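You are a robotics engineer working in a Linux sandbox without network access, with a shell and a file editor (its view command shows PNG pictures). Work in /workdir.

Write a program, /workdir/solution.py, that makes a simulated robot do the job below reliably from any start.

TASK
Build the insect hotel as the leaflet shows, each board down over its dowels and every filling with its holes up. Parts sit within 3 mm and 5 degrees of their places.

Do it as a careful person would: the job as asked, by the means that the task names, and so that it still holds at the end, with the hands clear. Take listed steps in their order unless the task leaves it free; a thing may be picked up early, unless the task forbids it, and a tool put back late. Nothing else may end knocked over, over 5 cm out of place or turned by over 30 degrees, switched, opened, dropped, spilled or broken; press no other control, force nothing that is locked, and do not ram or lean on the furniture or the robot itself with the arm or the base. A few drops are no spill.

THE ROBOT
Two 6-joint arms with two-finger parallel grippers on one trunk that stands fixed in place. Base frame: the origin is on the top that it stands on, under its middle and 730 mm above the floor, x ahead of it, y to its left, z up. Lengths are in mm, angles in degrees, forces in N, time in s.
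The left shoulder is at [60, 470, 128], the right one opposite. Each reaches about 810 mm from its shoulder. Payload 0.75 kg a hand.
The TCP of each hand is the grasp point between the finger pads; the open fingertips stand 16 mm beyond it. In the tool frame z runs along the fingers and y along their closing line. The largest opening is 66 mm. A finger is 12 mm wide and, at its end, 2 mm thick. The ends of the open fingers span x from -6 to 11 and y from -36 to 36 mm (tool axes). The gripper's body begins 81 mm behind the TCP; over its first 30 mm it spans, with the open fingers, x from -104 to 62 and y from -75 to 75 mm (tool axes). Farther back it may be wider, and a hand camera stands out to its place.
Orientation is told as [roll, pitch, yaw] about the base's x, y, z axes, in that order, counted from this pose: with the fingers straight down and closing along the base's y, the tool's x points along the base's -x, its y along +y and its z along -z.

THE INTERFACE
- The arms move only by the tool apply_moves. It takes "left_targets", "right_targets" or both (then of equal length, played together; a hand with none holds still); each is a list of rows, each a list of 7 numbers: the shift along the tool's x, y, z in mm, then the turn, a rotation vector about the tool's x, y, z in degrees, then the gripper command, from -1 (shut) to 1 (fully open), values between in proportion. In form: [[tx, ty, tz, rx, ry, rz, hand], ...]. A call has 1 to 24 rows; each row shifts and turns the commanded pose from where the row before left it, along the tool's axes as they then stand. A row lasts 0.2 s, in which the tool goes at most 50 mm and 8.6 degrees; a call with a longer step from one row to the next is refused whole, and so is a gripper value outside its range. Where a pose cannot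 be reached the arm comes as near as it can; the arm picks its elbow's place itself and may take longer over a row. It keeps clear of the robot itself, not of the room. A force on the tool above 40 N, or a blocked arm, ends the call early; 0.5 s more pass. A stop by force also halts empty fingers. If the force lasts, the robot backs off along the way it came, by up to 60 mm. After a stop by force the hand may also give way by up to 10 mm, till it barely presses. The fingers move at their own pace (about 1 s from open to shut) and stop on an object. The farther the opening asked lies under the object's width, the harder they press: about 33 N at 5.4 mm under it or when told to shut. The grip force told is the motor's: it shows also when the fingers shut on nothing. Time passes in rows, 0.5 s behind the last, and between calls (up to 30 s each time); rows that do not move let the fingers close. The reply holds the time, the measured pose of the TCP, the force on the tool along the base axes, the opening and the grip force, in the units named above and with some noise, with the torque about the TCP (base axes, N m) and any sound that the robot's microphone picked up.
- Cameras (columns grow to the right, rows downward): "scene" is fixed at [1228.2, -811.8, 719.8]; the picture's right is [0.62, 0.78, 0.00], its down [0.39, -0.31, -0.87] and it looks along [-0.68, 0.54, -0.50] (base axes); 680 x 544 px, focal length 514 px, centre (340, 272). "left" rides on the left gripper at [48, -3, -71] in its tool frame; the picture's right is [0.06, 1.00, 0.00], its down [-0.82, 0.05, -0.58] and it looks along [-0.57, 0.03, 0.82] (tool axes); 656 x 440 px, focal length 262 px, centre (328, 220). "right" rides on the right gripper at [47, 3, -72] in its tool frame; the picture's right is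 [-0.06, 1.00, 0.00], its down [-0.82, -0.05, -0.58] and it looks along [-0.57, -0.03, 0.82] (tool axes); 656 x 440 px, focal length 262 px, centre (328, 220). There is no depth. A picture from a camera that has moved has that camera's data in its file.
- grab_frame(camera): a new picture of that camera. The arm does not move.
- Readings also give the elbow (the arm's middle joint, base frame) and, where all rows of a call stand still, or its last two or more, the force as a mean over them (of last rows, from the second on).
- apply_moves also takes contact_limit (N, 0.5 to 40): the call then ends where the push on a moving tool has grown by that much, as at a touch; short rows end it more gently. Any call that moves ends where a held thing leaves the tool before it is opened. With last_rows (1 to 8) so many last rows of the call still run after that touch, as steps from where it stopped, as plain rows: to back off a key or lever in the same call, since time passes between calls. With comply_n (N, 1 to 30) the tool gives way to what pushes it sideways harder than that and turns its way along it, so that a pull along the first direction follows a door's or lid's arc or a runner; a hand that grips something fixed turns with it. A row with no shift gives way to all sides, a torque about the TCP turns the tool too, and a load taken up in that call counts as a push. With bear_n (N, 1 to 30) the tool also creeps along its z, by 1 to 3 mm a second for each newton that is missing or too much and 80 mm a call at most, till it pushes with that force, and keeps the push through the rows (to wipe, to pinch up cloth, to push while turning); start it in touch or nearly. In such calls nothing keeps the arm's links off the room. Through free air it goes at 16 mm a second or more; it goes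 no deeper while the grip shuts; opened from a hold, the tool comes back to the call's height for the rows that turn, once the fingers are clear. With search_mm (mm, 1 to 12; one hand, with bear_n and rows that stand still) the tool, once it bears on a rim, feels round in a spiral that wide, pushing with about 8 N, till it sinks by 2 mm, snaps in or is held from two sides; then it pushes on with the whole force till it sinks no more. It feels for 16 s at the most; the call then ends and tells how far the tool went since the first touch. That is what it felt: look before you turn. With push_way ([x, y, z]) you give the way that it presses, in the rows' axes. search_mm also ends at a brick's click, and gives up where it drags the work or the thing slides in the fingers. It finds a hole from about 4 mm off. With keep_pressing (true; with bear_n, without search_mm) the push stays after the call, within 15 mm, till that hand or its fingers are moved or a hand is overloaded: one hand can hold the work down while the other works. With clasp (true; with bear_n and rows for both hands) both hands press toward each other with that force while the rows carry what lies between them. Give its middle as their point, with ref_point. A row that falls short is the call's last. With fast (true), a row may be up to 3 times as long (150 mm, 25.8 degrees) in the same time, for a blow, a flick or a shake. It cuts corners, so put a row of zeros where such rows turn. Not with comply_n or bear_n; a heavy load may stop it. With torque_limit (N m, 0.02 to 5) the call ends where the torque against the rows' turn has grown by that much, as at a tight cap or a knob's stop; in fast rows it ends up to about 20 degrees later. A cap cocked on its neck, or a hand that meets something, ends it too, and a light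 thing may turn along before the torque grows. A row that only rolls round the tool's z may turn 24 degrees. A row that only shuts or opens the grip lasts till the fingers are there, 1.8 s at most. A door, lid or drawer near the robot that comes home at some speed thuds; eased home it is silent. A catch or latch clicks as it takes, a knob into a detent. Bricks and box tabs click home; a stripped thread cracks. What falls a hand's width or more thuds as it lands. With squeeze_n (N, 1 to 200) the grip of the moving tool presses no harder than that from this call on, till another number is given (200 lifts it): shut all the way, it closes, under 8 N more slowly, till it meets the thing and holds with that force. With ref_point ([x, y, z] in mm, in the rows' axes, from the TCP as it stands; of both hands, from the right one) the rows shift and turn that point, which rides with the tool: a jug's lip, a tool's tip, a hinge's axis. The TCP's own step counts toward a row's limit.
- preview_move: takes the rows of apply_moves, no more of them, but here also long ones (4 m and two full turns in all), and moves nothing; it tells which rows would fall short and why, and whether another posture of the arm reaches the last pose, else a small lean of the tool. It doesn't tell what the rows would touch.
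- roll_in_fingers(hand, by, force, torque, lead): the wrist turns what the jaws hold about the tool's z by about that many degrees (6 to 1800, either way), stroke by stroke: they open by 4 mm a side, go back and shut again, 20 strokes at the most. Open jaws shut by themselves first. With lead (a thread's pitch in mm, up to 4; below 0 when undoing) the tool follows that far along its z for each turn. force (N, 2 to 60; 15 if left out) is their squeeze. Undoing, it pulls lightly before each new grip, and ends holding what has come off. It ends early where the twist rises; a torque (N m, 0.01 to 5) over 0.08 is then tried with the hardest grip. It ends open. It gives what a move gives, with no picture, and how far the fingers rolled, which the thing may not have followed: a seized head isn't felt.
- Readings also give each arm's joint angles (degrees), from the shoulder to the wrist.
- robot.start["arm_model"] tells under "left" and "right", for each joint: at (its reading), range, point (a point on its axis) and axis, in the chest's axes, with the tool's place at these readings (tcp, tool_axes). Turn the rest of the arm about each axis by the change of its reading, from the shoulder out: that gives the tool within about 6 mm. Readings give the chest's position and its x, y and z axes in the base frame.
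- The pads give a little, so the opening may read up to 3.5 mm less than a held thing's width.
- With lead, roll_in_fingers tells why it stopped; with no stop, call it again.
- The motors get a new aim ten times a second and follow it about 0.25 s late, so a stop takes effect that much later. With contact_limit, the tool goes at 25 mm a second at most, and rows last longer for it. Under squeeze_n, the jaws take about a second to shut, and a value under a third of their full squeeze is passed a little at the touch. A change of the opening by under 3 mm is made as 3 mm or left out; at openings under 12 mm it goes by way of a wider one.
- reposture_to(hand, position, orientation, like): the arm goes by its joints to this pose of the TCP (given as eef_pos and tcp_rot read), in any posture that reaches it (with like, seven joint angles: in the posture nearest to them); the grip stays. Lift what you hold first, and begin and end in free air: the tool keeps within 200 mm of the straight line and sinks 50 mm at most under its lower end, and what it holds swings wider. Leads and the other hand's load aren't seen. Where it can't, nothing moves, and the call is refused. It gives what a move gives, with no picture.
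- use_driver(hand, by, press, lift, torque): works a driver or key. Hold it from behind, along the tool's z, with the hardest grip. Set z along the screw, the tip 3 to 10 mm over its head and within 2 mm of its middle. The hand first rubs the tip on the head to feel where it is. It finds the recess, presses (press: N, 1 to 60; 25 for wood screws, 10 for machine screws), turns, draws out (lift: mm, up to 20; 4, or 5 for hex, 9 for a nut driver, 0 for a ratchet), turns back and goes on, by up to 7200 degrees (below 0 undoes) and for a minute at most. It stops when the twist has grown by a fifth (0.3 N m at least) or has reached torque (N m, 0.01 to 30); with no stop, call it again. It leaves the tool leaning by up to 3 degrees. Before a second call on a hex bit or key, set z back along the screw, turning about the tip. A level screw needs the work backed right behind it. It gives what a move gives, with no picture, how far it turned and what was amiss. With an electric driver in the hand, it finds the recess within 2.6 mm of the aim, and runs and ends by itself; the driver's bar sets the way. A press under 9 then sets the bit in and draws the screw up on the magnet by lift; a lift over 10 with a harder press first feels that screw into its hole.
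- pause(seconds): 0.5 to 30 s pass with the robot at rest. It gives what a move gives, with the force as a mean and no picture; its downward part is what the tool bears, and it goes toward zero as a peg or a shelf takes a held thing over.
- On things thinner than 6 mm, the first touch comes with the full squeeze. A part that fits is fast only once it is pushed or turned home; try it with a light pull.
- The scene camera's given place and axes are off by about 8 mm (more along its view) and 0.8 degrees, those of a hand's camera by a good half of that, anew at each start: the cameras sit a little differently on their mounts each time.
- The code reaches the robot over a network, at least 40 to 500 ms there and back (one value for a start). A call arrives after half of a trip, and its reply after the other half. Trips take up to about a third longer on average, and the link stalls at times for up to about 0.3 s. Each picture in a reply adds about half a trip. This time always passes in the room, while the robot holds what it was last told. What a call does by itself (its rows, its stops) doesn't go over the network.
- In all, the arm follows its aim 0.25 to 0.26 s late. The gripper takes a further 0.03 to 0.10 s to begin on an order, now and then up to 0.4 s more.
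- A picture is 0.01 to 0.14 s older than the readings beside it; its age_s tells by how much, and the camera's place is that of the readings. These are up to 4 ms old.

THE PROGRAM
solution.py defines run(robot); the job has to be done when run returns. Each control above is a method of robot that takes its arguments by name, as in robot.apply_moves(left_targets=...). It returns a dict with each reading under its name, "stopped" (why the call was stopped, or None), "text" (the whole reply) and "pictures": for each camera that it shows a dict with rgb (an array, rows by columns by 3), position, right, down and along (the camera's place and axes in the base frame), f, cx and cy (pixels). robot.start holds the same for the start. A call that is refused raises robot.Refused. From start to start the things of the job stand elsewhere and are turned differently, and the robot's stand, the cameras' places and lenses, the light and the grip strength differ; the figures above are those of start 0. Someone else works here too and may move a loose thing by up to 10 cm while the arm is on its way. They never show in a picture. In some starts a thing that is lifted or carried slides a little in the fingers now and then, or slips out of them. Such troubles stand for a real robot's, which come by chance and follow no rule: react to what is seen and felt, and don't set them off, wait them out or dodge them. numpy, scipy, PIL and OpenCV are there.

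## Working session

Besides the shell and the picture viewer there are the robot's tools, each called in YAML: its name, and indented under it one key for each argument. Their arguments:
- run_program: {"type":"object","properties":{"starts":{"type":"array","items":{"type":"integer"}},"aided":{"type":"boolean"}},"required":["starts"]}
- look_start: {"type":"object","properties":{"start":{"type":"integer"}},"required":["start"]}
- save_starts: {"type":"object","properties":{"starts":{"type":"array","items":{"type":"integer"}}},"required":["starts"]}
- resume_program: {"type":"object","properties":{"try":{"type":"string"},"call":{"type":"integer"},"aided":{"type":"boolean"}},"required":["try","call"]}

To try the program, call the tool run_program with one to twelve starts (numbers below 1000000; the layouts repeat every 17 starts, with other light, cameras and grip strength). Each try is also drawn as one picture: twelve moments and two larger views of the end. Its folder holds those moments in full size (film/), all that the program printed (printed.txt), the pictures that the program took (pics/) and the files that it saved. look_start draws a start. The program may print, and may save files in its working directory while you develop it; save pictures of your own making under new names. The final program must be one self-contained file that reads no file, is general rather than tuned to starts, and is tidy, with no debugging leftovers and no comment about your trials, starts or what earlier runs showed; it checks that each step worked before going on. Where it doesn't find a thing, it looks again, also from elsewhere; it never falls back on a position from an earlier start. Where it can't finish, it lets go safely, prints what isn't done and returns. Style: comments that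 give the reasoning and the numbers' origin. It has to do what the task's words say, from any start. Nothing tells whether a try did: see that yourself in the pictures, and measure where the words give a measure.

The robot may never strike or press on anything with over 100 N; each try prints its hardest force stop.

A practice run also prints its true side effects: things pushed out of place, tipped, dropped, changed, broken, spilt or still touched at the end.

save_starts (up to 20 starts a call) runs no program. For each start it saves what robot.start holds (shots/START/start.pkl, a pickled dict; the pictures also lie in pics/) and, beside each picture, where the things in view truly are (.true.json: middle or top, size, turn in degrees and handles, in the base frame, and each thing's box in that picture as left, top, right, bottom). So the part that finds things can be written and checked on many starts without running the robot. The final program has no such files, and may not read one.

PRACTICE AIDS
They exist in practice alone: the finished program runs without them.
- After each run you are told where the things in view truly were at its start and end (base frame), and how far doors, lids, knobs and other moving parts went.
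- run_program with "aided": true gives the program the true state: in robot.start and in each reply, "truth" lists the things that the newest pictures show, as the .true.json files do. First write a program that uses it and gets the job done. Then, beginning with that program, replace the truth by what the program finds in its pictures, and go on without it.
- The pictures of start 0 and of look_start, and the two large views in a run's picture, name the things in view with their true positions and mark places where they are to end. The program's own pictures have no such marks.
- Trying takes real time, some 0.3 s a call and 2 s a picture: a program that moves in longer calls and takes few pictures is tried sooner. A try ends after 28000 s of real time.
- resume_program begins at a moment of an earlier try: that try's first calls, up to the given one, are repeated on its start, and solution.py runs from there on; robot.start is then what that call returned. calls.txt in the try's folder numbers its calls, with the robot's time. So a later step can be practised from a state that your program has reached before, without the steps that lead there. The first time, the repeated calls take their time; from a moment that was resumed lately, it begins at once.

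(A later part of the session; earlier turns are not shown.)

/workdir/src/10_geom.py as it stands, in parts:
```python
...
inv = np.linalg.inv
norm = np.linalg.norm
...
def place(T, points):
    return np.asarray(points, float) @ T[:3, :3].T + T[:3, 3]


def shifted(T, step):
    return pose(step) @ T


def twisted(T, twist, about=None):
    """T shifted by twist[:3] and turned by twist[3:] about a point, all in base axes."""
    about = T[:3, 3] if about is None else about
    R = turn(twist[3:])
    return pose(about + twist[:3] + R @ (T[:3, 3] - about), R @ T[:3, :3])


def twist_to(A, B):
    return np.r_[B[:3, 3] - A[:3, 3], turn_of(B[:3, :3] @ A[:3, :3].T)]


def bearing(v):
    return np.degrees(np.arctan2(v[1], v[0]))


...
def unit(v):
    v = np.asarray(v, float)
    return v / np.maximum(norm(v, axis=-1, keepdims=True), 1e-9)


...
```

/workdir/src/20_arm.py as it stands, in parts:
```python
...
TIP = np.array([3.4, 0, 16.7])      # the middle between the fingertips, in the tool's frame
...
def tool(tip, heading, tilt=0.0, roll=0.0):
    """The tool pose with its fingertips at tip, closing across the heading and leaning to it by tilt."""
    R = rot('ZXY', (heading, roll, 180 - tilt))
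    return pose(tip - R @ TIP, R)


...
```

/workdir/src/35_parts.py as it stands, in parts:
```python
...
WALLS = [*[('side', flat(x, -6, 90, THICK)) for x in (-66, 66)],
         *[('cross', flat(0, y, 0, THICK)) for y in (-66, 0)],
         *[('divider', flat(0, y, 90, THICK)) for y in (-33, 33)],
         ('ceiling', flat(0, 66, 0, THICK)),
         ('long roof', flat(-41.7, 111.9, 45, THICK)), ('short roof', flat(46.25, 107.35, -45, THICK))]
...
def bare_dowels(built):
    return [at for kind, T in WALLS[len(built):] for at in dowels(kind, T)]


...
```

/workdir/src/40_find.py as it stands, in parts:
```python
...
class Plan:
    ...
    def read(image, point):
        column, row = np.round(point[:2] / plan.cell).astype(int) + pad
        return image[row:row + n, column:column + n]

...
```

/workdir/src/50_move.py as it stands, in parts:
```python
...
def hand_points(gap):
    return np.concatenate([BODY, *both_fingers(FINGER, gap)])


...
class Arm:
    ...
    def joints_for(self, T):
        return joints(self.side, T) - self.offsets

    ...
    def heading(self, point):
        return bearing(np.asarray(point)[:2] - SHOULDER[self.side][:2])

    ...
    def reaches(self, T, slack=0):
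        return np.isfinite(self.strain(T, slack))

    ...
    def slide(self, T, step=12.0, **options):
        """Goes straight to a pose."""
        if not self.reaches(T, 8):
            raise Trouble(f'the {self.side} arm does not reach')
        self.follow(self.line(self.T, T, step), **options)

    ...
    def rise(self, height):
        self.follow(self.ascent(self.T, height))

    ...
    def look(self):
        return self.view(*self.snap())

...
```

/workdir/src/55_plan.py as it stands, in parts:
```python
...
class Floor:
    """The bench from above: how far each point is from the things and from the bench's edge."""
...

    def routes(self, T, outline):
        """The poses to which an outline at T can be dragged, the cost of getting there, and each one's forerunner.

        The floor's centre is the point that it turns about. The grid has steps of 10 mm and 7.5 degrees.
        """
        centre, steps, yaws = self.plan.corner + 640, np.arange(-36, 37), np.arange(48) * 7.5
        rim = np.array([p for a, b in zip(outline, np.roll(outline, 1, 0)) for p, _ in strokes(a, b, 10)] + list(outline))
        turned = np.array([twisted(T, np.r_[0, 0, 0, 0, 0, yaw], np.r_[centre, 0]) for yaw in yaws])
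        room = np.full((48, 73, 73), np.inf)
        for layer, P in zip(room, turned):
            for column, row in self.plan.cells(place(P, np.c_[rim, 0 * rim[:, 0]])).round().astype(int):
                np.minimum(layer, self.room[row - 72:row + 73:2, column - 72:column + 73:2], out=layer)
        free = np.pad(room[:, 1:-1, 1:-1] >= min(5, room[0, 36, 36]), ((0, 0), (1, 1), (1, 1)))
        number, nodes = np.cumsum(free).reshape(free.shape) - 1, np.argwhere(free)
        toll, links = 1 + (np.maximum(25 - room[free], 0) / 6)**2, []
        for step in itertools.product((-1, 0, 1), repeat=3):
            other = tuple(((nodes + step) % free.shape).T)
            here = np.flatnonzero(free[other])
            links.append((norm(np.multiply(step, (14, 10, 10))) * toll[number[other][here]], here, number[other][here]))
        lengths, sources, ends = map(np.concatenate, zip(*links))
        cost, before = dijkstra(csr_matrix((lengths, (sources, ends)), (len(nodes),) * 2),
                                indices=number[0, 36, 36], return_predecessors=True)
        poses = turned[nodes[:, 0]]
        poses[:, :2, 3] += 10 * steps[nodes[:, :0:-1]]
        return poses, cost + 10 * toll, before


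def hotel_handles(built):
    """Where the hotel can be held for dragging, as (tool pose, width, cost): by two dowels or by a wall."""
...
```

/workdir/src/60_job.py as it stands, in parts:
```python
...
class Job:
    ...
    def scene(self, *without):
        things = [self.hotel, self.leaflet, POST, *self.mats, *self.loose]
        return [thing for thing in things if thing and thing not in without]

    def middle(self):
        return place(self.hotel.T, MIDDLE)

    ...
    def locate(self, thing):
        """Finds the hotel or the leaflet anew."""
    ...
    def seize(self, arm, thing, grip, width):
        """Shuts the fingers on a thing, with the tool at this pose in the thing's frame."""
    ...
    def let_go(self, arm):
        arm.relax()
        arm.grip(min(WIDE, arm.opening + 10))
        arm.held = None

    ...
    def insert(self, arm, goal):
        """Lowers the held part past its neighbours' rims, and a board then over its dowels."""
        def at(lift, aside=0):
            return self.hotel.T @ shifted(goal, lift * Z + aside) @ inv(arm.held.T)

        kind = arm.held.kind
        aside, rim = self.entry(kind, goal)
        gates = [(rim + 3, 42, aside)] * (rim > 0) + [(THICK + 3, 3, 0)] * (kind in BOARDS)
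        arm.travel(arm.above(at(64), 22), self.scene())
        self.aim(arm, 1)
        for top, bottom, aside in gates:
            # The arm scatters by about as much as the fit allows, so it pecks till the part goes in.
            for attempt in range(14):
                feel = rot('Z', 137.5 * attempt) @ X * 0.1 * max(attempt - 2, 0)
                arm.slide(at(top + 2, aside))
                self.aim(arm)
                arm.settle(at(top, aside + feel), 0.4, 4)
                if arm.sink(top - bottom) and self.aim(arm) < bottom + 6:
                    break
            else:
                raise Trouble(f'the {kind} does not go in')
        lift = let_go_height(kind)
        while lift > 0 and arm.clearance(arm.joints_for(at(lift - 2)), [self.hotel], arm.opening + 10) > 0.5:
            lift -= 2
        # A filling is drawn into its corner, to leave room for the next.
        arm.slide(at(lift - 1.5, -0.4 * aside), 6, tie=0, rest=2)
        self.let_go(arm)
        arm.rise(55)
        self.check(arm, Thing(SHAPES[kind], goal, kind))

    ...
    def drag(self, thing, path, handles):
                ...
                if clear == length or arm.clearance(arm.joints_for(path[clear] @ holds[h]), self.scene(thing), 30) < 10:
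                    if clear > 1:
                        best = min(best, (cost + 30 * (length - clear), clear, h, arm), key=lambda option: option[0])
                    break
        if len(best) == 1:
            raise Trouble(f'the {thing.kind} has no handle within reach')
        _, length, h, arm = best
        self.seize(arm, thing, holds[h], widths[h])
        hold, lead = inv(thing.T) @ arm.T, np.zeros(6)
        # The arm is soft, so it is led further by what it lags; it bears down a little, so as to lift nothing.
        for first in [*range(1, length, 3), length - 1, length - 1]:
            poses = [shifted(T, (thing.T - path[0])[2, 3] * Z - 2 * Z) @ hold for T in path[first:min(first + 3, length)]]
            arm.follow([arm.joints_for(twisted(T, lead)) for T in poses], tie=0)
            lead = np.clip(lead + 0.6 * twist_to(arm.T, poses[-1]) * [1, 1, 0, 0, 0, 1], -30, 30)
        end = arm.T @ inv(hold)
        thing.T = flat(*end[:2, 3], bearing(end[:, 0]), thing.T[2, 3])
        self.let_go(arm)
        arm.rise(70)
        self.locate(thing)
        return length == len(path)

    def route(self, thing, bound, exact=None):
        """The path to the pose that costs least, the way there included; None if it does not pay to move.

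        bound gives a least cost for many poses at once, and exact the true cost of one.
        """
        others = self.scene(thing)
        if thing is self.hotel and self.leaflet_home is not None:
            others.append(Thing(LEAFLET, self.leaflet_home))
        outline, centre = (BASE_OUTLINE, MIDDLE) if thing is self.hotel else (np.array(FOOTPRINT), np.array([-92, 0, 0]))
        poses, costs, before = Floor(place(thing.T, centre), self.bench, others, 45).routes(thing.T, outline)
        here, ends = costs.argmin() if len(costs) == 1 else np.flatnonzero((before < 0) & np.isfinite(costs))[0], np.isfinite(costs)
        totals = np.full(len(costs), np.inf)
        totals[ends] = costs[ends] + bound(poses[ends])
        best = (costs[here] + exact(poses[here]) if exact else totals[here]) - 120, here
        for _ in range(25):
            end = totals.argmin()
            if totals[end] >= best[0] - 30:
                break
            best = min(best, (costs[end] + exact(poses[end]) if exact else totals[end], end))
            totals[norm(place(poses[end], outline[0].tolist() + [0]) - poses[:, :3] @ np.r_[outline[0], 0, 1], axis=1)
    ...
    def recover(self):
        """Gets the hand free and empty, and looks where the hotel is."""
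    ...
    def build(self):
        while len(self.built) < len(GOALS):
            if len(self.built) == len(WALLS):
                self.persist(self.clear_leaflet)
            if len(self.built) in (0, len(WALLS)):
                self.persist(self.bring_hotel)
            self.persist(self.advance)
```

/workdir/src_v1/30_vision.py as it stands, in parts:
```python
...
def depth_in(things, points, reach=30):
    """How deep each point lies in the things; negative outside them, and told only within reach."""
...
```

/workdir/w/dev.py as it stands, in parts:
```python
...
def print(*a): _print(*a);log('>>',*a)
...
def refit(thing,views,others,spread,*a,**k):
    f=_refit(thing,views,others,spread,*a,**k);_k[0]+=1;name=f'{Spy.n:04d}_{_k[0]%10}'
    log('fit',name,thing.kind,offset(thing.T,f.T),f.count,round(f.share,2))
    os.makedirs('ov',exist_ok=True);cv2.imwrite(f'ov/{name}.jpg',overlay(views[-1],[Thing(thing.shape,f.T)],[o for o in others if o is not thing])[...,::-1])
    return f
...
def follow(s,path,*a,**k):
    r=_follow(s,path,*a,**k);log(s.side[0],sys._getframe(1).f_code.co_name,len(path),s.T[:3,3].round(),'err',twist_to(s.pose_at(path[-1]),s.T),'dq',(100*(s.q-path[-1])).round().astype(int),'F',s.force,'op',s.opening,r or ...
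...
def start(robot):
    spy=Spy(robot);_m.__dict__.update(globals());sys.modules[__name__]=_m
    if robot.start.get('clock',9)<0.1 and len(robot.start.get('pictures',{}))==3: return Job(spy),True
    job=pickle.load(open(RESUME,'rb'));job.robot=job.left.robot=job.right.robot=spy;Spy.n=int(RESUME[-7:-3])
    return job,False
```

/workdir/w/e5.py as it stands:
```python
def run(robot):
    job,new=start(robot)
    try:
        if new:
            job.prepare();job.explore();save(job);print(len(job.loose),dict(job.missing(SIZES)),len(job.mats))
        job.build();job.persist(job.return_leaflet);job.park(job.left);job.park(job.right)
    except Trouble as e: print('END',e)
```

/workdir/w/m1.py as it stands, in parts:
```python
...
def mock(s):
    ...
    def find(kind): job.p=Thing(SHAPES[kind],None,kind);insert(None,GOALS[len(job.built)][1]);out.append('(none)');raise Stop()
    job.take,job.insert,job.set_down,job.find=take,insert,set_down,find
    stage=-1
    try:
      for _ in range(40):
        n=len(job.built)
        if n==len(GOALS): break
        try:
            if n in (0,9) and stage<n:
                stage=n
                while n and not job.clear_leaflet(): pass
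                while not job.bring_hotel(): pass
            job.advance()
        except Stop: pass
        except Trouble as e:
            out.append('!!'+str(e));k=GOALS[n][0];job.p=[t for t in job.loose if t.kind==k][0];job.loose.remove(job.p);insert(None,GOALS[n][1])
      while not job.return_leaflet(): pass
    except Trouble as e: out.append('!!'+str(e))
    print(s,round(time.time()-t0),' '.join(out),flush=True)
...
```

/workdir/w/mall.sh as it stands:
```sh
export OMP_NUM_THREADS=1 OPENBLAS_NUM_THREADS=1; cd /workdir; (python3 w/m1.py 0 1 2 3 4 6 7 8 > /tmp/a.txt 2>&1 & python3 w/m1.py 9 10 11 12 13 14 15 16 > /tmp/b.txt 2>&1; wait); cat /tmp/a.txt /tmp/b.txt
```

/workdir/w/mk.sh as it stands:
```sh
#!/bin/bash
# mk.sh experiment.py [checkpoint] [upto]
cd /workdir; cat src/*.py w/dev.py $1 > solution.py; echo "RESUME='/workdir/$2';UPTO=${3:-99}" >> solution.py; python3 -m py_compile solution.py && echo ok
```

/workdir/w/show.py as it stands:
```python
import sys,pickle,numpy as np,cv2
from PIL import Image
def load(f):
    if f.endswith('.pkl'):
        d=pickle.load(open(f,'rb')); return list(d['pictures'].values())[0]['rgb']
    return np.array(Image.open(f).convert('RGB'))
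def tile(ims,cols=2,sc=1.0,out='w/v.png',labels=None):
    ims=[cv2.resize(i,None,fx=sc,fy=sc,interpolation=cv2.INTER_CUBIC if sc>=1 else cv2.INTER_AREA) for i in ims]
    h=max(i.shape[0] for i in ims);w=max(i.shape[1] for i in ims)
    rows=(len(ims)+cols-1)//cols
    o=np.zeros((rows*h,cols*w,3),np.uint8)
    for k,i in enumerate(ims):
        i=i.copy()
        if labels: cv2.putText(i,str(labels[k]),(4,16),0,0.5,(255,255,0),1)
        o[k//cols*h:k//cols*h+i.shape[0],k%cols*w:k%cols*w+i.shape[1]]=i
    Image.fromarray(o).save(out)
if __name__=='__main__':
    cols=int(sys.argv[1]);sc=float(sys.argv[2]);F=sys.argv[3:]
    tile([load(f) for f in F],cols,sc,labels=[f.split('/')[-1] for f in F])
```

View /workdir/w/v.png

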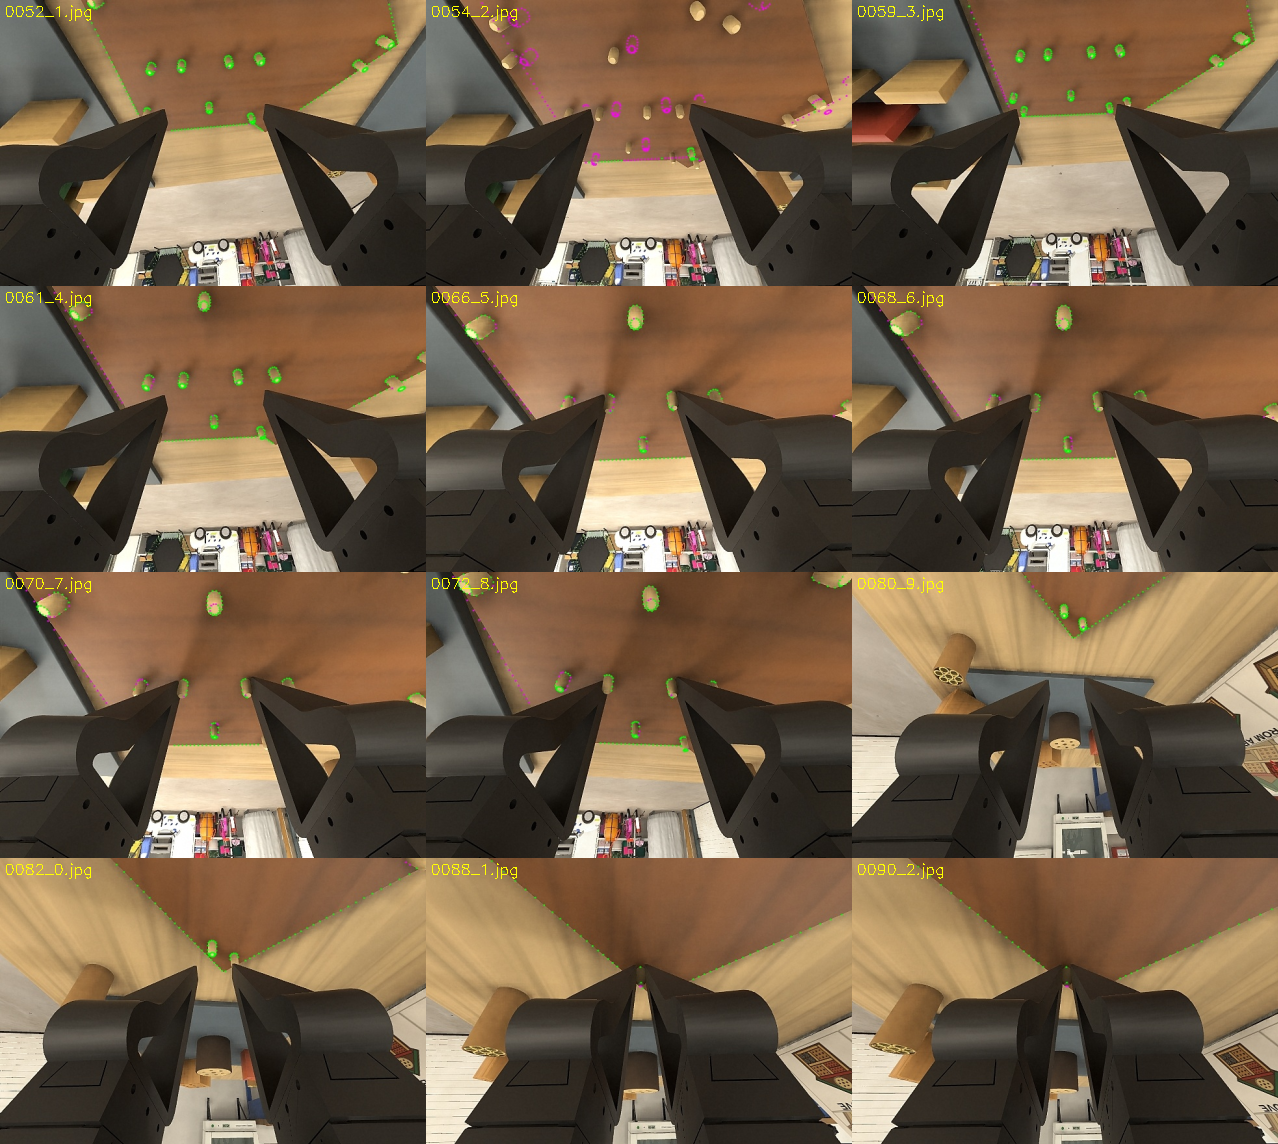

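```bash
cd /workdir && ls runs/017_start1/*.pk; grep -n "STEP\|drag\|grip" runs/017_start1/log.txt | head -20 | cut -c1-200
cat > w/e6.py <<'E'
def rel(job,arm):
    v=arm.look();f=refit(job.hotel,[v],job.scene(),(4,4,2,.7,.7,6));job.hotel.T=f.T;return f
def run(robot):
    job,new=start(robot);arm=job.right
    def go(T,w):
        try: job.seize(arm,job.hotel,T,w)
        except Trouble as e: print(e);job.recover();job.seize(arm,job.hotel,T,w)
    D=np.array(bare_dowels([]));best=None
    for d in D[np.argsort(-norm(D-[0,30],axis=1))]:
        p=place(job.hotel.T,[*d,15.5]);G=tool(p,arm.heading(p),20)
        if arm.reaches(G,-8) and depth_in([job.hotel],place(G,hand_points(18))).max()<-1.5: break
    print('dowel',d)
    go(inv(job.hotel.T)@G,6);T0=arm.T
    f=rel(job,arm);H0=job.hotel.T
    try:
      for a in range(9):
        c=place(job.hotel.T,[0,30,0]);p=place(job.hotel.T,[*d,0]);u=unit(p-c);t=np.cross(Z,u)*(1 if a<6 else -1)
        if a<3: t=u
        H0=job.hotel.T;arm.slide(shifted(arm.T,t*18+(T0-arm.T)[2,3]*Z),9,tie=0);f=rel(job,arm)
        M=inv(H0)@job.hotel.T;ang=bearing(M[:,0]);cen=np.linalg.solve(np.eye(2)-M[:2,:2],M[:2,3])
        print(a,'op',arm.opening,'tip-dowel',place(inv(job.hotel.T)@arm.T,TIP)-[*d,12],'turn',round(ang,1),'about',cen,'shift',M[:2,3],round(f.share,2))
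    except Trouble as e: print(e)
    job.let_go(arm);arm.rise(70);job.locate(job.hotel)
    H=hotel_handles([])
    ok=[(c+0.3*abs(np.degrees(np.arccos(-T[2,2]))-15),i) for i,(T,w,c) in enumerate(H) if arm.reaches(job.hotel.T@T,-3) and arm.reaches(twisted(job.hotel.T@T,np.r_[0,0,0,0,0,30],job.middle()),-3)]
    T,w,c=H[min(ok)[1]];print('pair',place(T,TIP),w,T[2,2])
    go(T,w)
    f=rel(job,arm);hold=inv(job.hotel.T)@arm.T;print('tip',place(hold,TIP));T0=arm.T;c=place(job.hotel.T,[0,30,0])
    try:
      for a,z in ((7,0),(14,0),(21,0),(14,0),(7,5),(0,5),(21,5),(0,5)):
        arm.slide(twisted(T0,np.r_[0,0,z,0,0,a],c),36,tie=0);f=rel(job,arm)
        print(a,'op',arm.opening,'slip',twist_to(hold,inv(job.hotel.T)@arm.T),round(f.share,2),'hotel',job.hotel.T[:3,3],round(bearing(job.hotel.T[:,0]),1))
    except Trouble as e: print(e)
    job.let_go(arm);arm.rise(70)
E
w/mk.sh w/e6.py runs/017_start1/$(ls runs/017_start1 | grep ck | head -1)
```

```text
runs/017_start1/ck0051.pk
runs/017_start1/ck0068.pk
runs/017_start1/ck0091.pk
runs/017_start1/ck0118.pk
runs/017_start1/shots.pk
43:[51 117s] STEP bring_hotel 0
51:[59 143s] r grip 0 31.7
52:[60 144s] r drag 3 [494. -95.  29.] err [ 0.1  0.7  2.1  0.  -0.3  0.1] dq [  9 -19  -4 -14  -1   1] F [8.9 8.6 0.5] op 31.7 
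53:[61 146s] r drag 3 [ 464. -126.   30.] err [ 0.6  0.4  2.1 -0.1 -0.1  0.1] dq [  5  -6 -36 -22  37   8] F [ 8.7  6.6 -1.3] op 31.7 
54:[62 147s] r drag 1 [ 464. -126.   30.] err [ 0.5 -0.   2.2 -0.  -0.1  0.1] dq [ -1 -16 -16 -10  22   2] F [ 7.5  6.4 -0.8] op 31.7 
55:[63 148s] r drag 1 [ 464. -126.   29.] err [ 0.5 -0.3  2.1  0.1 -0.2  0. ] dq [ -4 -27   7  -5  -4  -3] F [ 4.3  0.5 11.8] op 31.7 
56:[65 150s] r grip 41.7 41.6
60:[68 155s] STEP advance 0
61:[68 155s] TAKE side [ 405.7 -416.    10.1] [-0. -0.  1.] grip 84 [-31.7   0.   40. ] way [ 0.   0.4 -0.9] skew 0 fam 12
69:[76 173s] r grip 0 11.0
86:[89 195s] r grip 20.8 20.9
92:[91 197s] STEP advance 1
93:[91 197s] TAKE side [ 574.9 -421.7    8.2] [-0.  0.  1.] grip 84 [-31.7   0.   40. ] way [ 0.   0.3 -0.9] skew 0 fam 12
103:[101 217s] r grip 0 11.0
122:[116 243s] r grip 20.8 20.9
128:[118 245s] STEP advance 2
129:[118 245s] TAKE cross [ 488.3 -417.1    6.6] [ 0. -0.  1.] grip 84 [-25.   0.  40.] way [ 0.   0.3 -0.9] skew 0 fam 12
137:[126 261s] r grip 0 10.8
ok
```

resume_program:
  try: "017_start1"
  call: 51

```text
start 1: the program ran to its end; ended at 191 s after 51 calls; force stops 0; side effects: none; picture: runs/019_start1/film.png
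truly, at the start (base frame, mm): hotel back board middle [515.0, -78.0, 12.0], turned 85.0 degrees; hotel side board middle [573.0, -426.0, 37.0], turned 88.0 degrees; hotel side board middle [405.0, -420.0, 37.0], turned 88.0 degrees; hotel cross board middle [489.0, -423.0, 37.0], turned 88.0 degrees; hotel cross board middle [657.0, -429.0, 37.0], turned 88.0 degrees; hotel divider middle [596.0, -294.0, 37.0], turned 88.0 degrees; hotel divider middle [486.0, -290.0, 37.0], turned 88.0 degrees; hotel ceiling board middle [531.0, -424.0, 37.0], turned 88.0 degrees; long roof board middle [447.0, -421.0, 41.0], turned 88.0 degrees; short roof board middle [615.0, -427.0, 41.0], turned 88.0 degrees; drilled nest block middle [538.0, 75.0, 31.0], turned 101.0 degrees; drilled nest block middle [542.0, 331.0, 34.0], turned 97.0 degrees; clay nest brick middle [646.0, 347.0, 34.0], turned -156.0 degrees; clay nest brick middle [623.0, 264.0, 34.0], turned 150.0 degrees; reed bundle middle [352.0, 261.0, 13.0], turned -83.0 degrees; reed bundle middle [546.0, 160.0, 34.0], turned -97.0 degrees
truly, at the end (base frame, mm): hotel back board middle [558.0, -80.0, 12.0], turned 85.0 degrees; hotel side board middle [573.0, -426.0, 37.0], turned 88.0 degrees; hotel side board middle [405.0, -420.0, 37.0], turned 88.0 degrees; hotel cross board middle [489.0, -423.0, 37.0], turned 88.0 degrees; hotel cross board middle [657.0, -429.0, 37.0], turned 88.0 degrees; hotel divider middle [596.0, -294.0, 37.0], turned 88.0 degrees; hotel ceiling board middle [531.0, -424.0, 37.0], turned 88.0 degrees; long roof board middle [447.0, -421.0, 41.0], turned 88.0 degrees; short roof board middle [615.0, -427.0, 41.0], turned 88.0 degrees; drilled nest block middle [538.0, 75.0,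 31.0], turned 101.0 degrees; drilled nest block middle [542.0, 331.0, 34.0], turned 97.0 degrees; clay nest brick middle [646.0, 347.0, 34.0], turned -156.0 degrees; clay nest brick middle [623.0, 264.0, 34.0], turned 150.0 degrees; reed bundle middle [352.0, 261.0, 13.0], turned -83.0 degrees; reed bundle middle [546.0, 160.0, 34.0], turned -97.0 degrees; reed bundle middle [342.0, 194.0, 25.0], turned 33.0 degrees
dowel [-0. 20.]
0 op 5.4 tip-dowel [-1.1  0.8  1.9] turn -0.1 about [-12614.6    503.9] shift [ -0.6 -15.5] 0.72
1 op 5.4 tip-dowel [-1.   0.7  1.9] turn -0.5 about [-1834.4   -55.9] shift [  0.4 -16.1] 0.73
2 op 5.4 tip-dowel [ 0.3 -1.5  2.2] turn -0.1 about [-10686.7    -51.7] shift [ -0.  -14.7] 0.24
the right arm does not reach
pair [-22.7   9.2  16.1] 56.15974481593781 -0.9063077870366499
tip [-22.2   8.1  15.2]
7 op 55.3 slip [-0.  -0.1 -0.2 -0.  -0.1  1.2] 0.86 hotel [608.2 -75.2  -0.9] 89.6
14 op 55.3 slip [-0.  -0.2 -0.3 -0.1 -0.2  1.8] 0.86 hotel [607.8 -71.5  -0.7] 96.1
21 op 55.3 slip [ 0.  -0.3 -0.4  0.5  0.   2.5] 0.79 hotel [605.6 -69.4  -0.9] 102.4
14 op 55.3 slip [ 0.  -0.3 -0.5  0.1  0.   2.3] 0.85 hotel [605.5 -70.3  -0.8] 95.6
7 op 55.3 slip [ 0.2 -0.4 -0.7  0.8  0.7  1.5] 0.85 hotel [602.  -74.9  -0.6] 89.5
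0 op 55.3 slip [ 0.1 -0.8 -0.7  0.8  0.6  1.8] 0.61 hotel [602.6 -79.2  -0.7] 82.0
21 op 55.3 slip [ 4.1 -7.5 -1.9  0.7 -1.  19.6] 0.17 hotel [603.9 -76.6   2.5] 85.4
0 op 55.3 slip [ 0.3 -0.5 -0.7  0.8  0.7 -1.3] 0.78 hotel [601.1 -78.8  -1. ] 85.3
```

```bash
cd /workdir && awk '/STEP/{f=1} f' runs/017_start2/log.txt | grep "grip 0\|drag\|TEXT" | cut -c1-135 | sed 's/(.*hand): the held.*//' ; python3 w/show.py 3 0.65 runs/017_start2/film/0{6,7,8,9}*.png runs/017_start2/film/1*.png
```

```text
[66 169s] r grip 0 31.8
[67 171s] r drag 3 [383.  22.  32.] err [ 1.1 -2.2  1.3 -0.2  0.1 -0.1] dq [-19 -19  10  -8  33  -5] F [ 1.9  1.3 -3.6] op 31.8 
[68 173s] r drag 3 [387.  36.  31.] err [ 1.6  0.8  0.4  0.  -0.3 -0.3] dq [  0  26 -56 -25   7  38] F [ -8.3 -12.7  -0.5] op 31.1 
[69 175s] TEXT stopped in row 4 
[84 210s] l grip 0 55.3
[85 212s] l drag 3 [354.  19.  32.] err [-2.4 -0.7  0.7 -0.   0.4  0.1] dq [-16  -9 -12 -57  36  14] F [ 1.8 -7.6 -2.3] op 55.3 
[86 214s] TEXT stopped in row 4 
[100 247s] r grip 0 31.8
[101 250s] r drag 3 [380.  37.  31.] err [ 0.6 -0.7  0.5 -0.3 -0.4 -0.1] dq [ 10 -13  10 -65  -4  43] F [ 6.7 10.6 -0.3] op 31.1 
[102 252s] TEXT stopped in row 7 
[116 286s] l grip 0 45.1
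[117 288s] TEXT stopped in row 6 
[130 322s] r grip 0 45.1
[131 324s] r drag 3 [343.  48.  30.] err [ 1.5  0.7  1.3 -0.  -0.3  0.1] dq [ -2  16 -55 -26  29  -6] F [-5.4 -8.7  1.5] op 43.8 
[132 326s] TEXT stopped in row 5 
[145 354s] r grip 0 45.1
[146 356s] r drag 3 [336.  59.  30.] err [-1.4  0.5  1.9  0.3 -0.1  0.4] dq [  6 -30  25  46 -15 -71] F [ 2.4  5.2 -1.6] op 44.1 
[147 358s] TEXT stopped in row 5 
[160 391s] l grip 0 55.3
[161 394s] TEXT stopped in row 7 
[175 427s] r grip 0 31.8
[176 429s] r drag 3 [363.  40.  30.] err [ 0.3  0.8  1.  -0.2 -0.4 -0. ] dq [ 17  14 -46 -55  32  34] F [ 5.9  8.4 -2.1] op 30.4 
[177 431s] TEXT stopped in row 5 
[189 459s] r grip 0 45.1
[190 461s] r drag 3 [346.  40.  29.] err [-1.  -1.2 -0.3 -0.6  0.5 -0.4] dq [  1  39 -73   6 112  43] F [ -7.2 -12.8  -0.9] op 43.8 
[191 463s] TEXT stopped in row 3 
[204 489s] r grip 0 31.8
[205 491s] TEXT stopped in row 5 
[217 515s] r grip 0 31.8
[218 517s] r drag 3 [381.  21.  29.] err [-2.  -0.7  2.2 -0.3  0.2  0.4] dq [ 11 -27   8   7  52 -31] F [3.  4.8 8.2] op 30.8 
[219 519s] TEXT stopped in row 4 
[233 548s] r grip 0 45.1
[234 551s] r drag 3 [355.  27.  30.] err [-2.1 -0.7 -0.2 -0.5  0.2  0.1] dq [17 -2 -4 -5 58  0] F [ -5.5 -10.2   1.1] op 43.8 
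[235 553s] TEXT stopped in row 3 
[248 579s] r grip 0 31.8
[249 582s] TEXT stopped in row 9 
```

View /workdir/w/v.png

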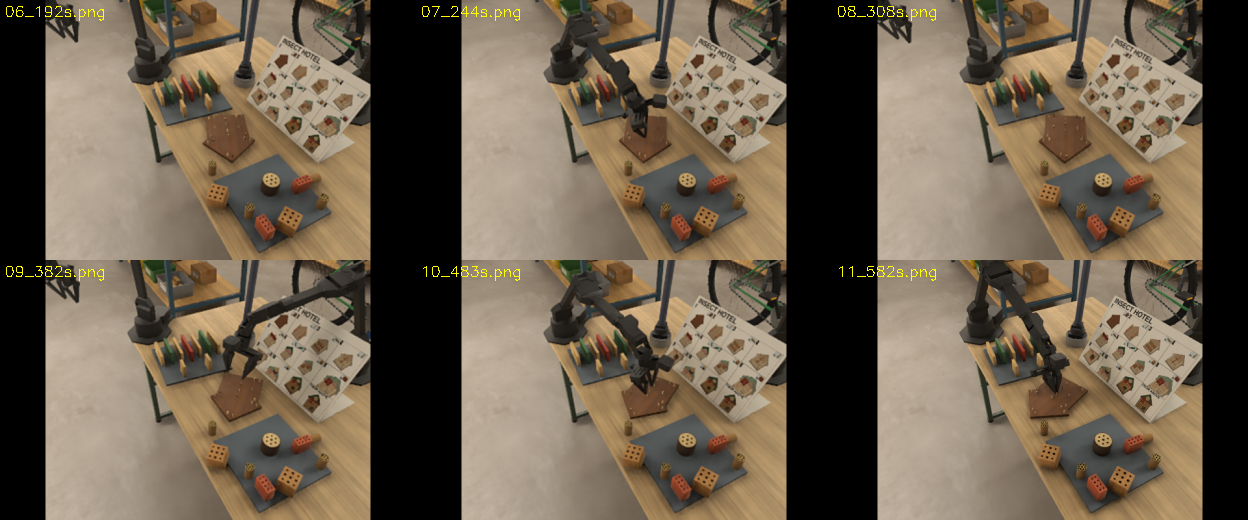

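```bash
cd /workdir && python3 - <<'E'
import re
def sub(f,a,b,c=1):
    s=open(f).read();assert s.count(a)>=1,(f,a);open(f,'w').write(s.replace(a,b) if c==0 else s.replace(a,b,c))
J='src/60_job.py';P='src/55_plan.py'
sub(J,"* (rim > 0) +","* bool(rim) +")
sub(P,"def routes(self, T, outline):","def routes(self, T, outline, turning):")
sub(P,"The grid has steps of 10 mm and 7.5 degrees.","The grid has steps of 10 mm, which cost 10,\n        and of 7.5 degrees, whose cost is given.")
sub(P,"(14, 10, 10)","(turning, 10, 10)")
sub(J,"""        poses, costs, before = Floor(place(thing.T, centre), self.bench, others, 45).routes(thing.T, outline)
        here, ends = costs.argmin() if len(costs) == 1 else np.flatnonzero((before < 0) & np.isfinite(costs))[0], np.isfinite(costs)
""","""        # Two round dowels carry little torque, so turning is left till there is a wall to hold.
        turning = 14 if self.built else 350
        poses, costs, before = Floor(place(thing.T, centre), self.bench, others, 45).routes(thing.T, outline, turning)
        ends = np.isfinite(costs)
        here = np.flatnonzero(ends & (before < 0))[0]
""")
sub(J,"""        hold, lead = inv(thing.T) @ arm.T, np.zeros(6)
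        # The arm is soft, so it is led further by what it lags; it bears down a little, so as to lift nothing.
        for first in [*range(1, length, 3), length - 1, length - 1]:
            poses = [shifted(T, (thing.T - path[0])[2, 3] * Z - 2 * Z) @ hold for T in path[first:min(first + 3, length)]]
            arm.follow([arm.joints_for(twisted(T, lead)) for T in poses], tie=0)
            lead = np.clip(lead + 0.6 * twist_to(arm.T, poses[-1]) * [1, 1, 0, 0, 0, 1], -30, 30)
""","""        hold, lead, opening = inv(thing.T) @ arm.T, np.zeros(6), arm.opening
        # The arm is soft, so it is led further by what it lags; it bears down a little, so as to lift nothing.
        for first in [*range(1, length, 2), length - 1]:
            poses = [shifted(T, (thing.T - path[0])[2, 3] * Z - Z) @ hold for T in path[first:min(first + 2, length)]]
            arm.follow([arm.joints_for(twisted(T, lead)) for T in poses], tie=0)
            lag = twist_to(arm.T, poses[-1])
            lead = np.clip(lead + 0.6 * lag * [1, 1, 0, 0, 0, 1], -30, 30)
            # A thing that twists in the fingers changes their opening; it is then taken anew.
            if abs(arm.opening - opening) > 1.2 or norm(lag[:2]) > 25:
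                length = 0
                break
""")
sub(J,"if len(self.built) in (0, len(WALLS)):","if len(self.built) in (0, 1, len(WALLS)):")
s=open('w/m1.py').read().replace("n in (0,9) and","n in (0,1,9) and").replace("while n and not","while n==9 and not");open('w/m1.py','w').write(s)
E
w/mk.sh w/e5.py runs/017_start1/ck0118.pk 9; (bash w/mall.sh > /tmp/mall.txt 2>&1 &)
```

```text
ok
```

resume_program:
  try: "017_start1"
  call: 118

```text
start 1: the program ran to its end; ended at 919 s after 425 calls; force stops 0; side effects: none; picture: runs/020_start1/film.png
truly, at the start (base frame, mm): hotel back board middle [515.0, -78.0, 12.0], turned 85.0 degrees; hotel side board middle [573.0, -426.0, 37.0], turned 88.0 degrees; hotel side board middle [405.0, -420.0, 37.0], turned 88.0 degrees; hotel cross board middle [489.0, -423.0, 37.0], turned 88.0 degrees; hotel cross board middle [657.0, -429.0, 37.0], turned 88.0 degrees; hotel divider middle [596.0, -294.0, 37.0], turned 88.0 degrees; hotel divider middle [486.0, -290.0, 37.0], turned 88.0 degrees; hotel ceiling board middle [531.0, -424.0, 37.0], turned 88.0 degrees; long roof board middle [447.0, -421.0, 41.0], turned 88.0 degrees; short roof board middle [615.0, -427.0, 41.0], turned 88.0 degrees; drilled nest block middle [538.0, 75.0, 31.0], turned 101.0 degrees; drilled nest block middle [542.0, 331.0, 34.0], turned 97.0 degrees; clay nest brick middle [646.0, 347.0, 34.0], turned -156.0 degrees; clay nest brick middle [623.0, 264.0, 34.0], turned 150.0 degrees; reed bundle middle [352.0, 261.0, 13.0], turned -83.0 degrees; reed bundle middle [546.0, 160.0, 34.0], turned -97.0 degrees
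truly, at the end (base frame, mm): hotel back board middle [462.0, -118.0, 12.0], turned 85.0 degrees; hotel side board middle [519.0, -57.0, 40.0], turned -5.0 degrees; hotel side board middle [507.0, -188.0, 40.0], turned -6.0 degrees; hotel cross board middle [573.0, -129.0, 40.0], turned 85.0 degrees; hotel cross board middle [507.0, -122.0, 40.0], turned 85.0 degrees; hotel divider middle [474.0, -119.0, 40.0], turned -6.0 degrees; hotel divider middle [540.0, -125.0, 40.0], turned -6.0 degrees; hotel ceiling board middle [441.0, -116.0, 40.0], turned 84.0 degrees; long roof board middle [392.0, -153.0, 44.0], turned -50.0 degrees; short roof board middle [404.0, -66.0, 44.0], turned 40.0 degrees; drilled nest block middle [538.0, 75.0, 31.0], turned 101.0 degrees; drilled nest block middle [542.0, 331.0, 34.0], turned 97.0 degrees; clay nest brick middle [646.0, 347.0, 34.0], turned -156.0 degrees; clay nest brick middle [623.0, 264.0, 34.0], turned 150.0 degrees; reed bundle middle [352.0, 261.0, 13.0], turned -83.0 degrees; reed bundle middle [546.0, 160.0, 34.0], turned -97.0 degrees
RESULT cross [-0.9 -0.4  0.7 -0.   0.3  0.1] 0.8821916578426396
RESULT cross [-0.3 -0.2  2.8 -0.2 -0.3  0.1] 2.959897415191662
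RESULT cross [-0.2 -0.   2.7 -0.  -0.3  0.1] 2.842412013798935
RESULT cross [-0.4 -0.1  2.8  0.  -0.2  0.1] 2.888283684563291
RESULT cross [-0.2 -0.1  2.7  0.  -0.3  0.1] 2.9029555400565528
TROUBLE 3 the cross does not sit
RESULT cross [-0.2 -0.1  2.7  0.3 -0.2  0.1] 2.864146517668928
RESULT cross [-0.2 -0.2  2.4  0.2 -0.1  0.1] 2.4937364463447125
RESULT cross [-0.3 -0.1  2.4  0.2 -0.   0.1] 2.4155562416034257
RESULT cross [-0.1 -0.3  2.2  0.1 -0.2  0.1] 2.2824681954336796
TROUBLE 3 the cross does not sit
RESULT cross [-0.4 -0.2  1.9  0.   0.1  0.2] 1.964090329910178
RESULT divider [-1.2  0.2  2.7 -0.1  0.1 -0.6] 2.7364446876162702
RESULT divider [-1.   0.3  2.1  0.2  0.2 -0.4] 2.1551369965630016
RESULT divider [-0.6 -0.1  1.8 -0.2  0.  -0.2] 1.7777917320940304
RESULT divider [-0.5  0.1  3.6 -0.5 -0.6 -0.3] 3.8139108647526854
RESULT divider [-0.5  0.1  1.3 -0.1  0.6 -0.4] 1.4944502414866037
RESULT ceiling [-1.5  0.3  1.  -0.   0.2  0.1] 1.087282787867963
RESULT long roof [ 0.9  0.2 -0.9  0.2  0.2  0. ] -0.7086135621842544
RESULT short roof [-0.3  0.6  0.2  0.3  0.2  0.2] 0.4022826692739727
END UPTO
```

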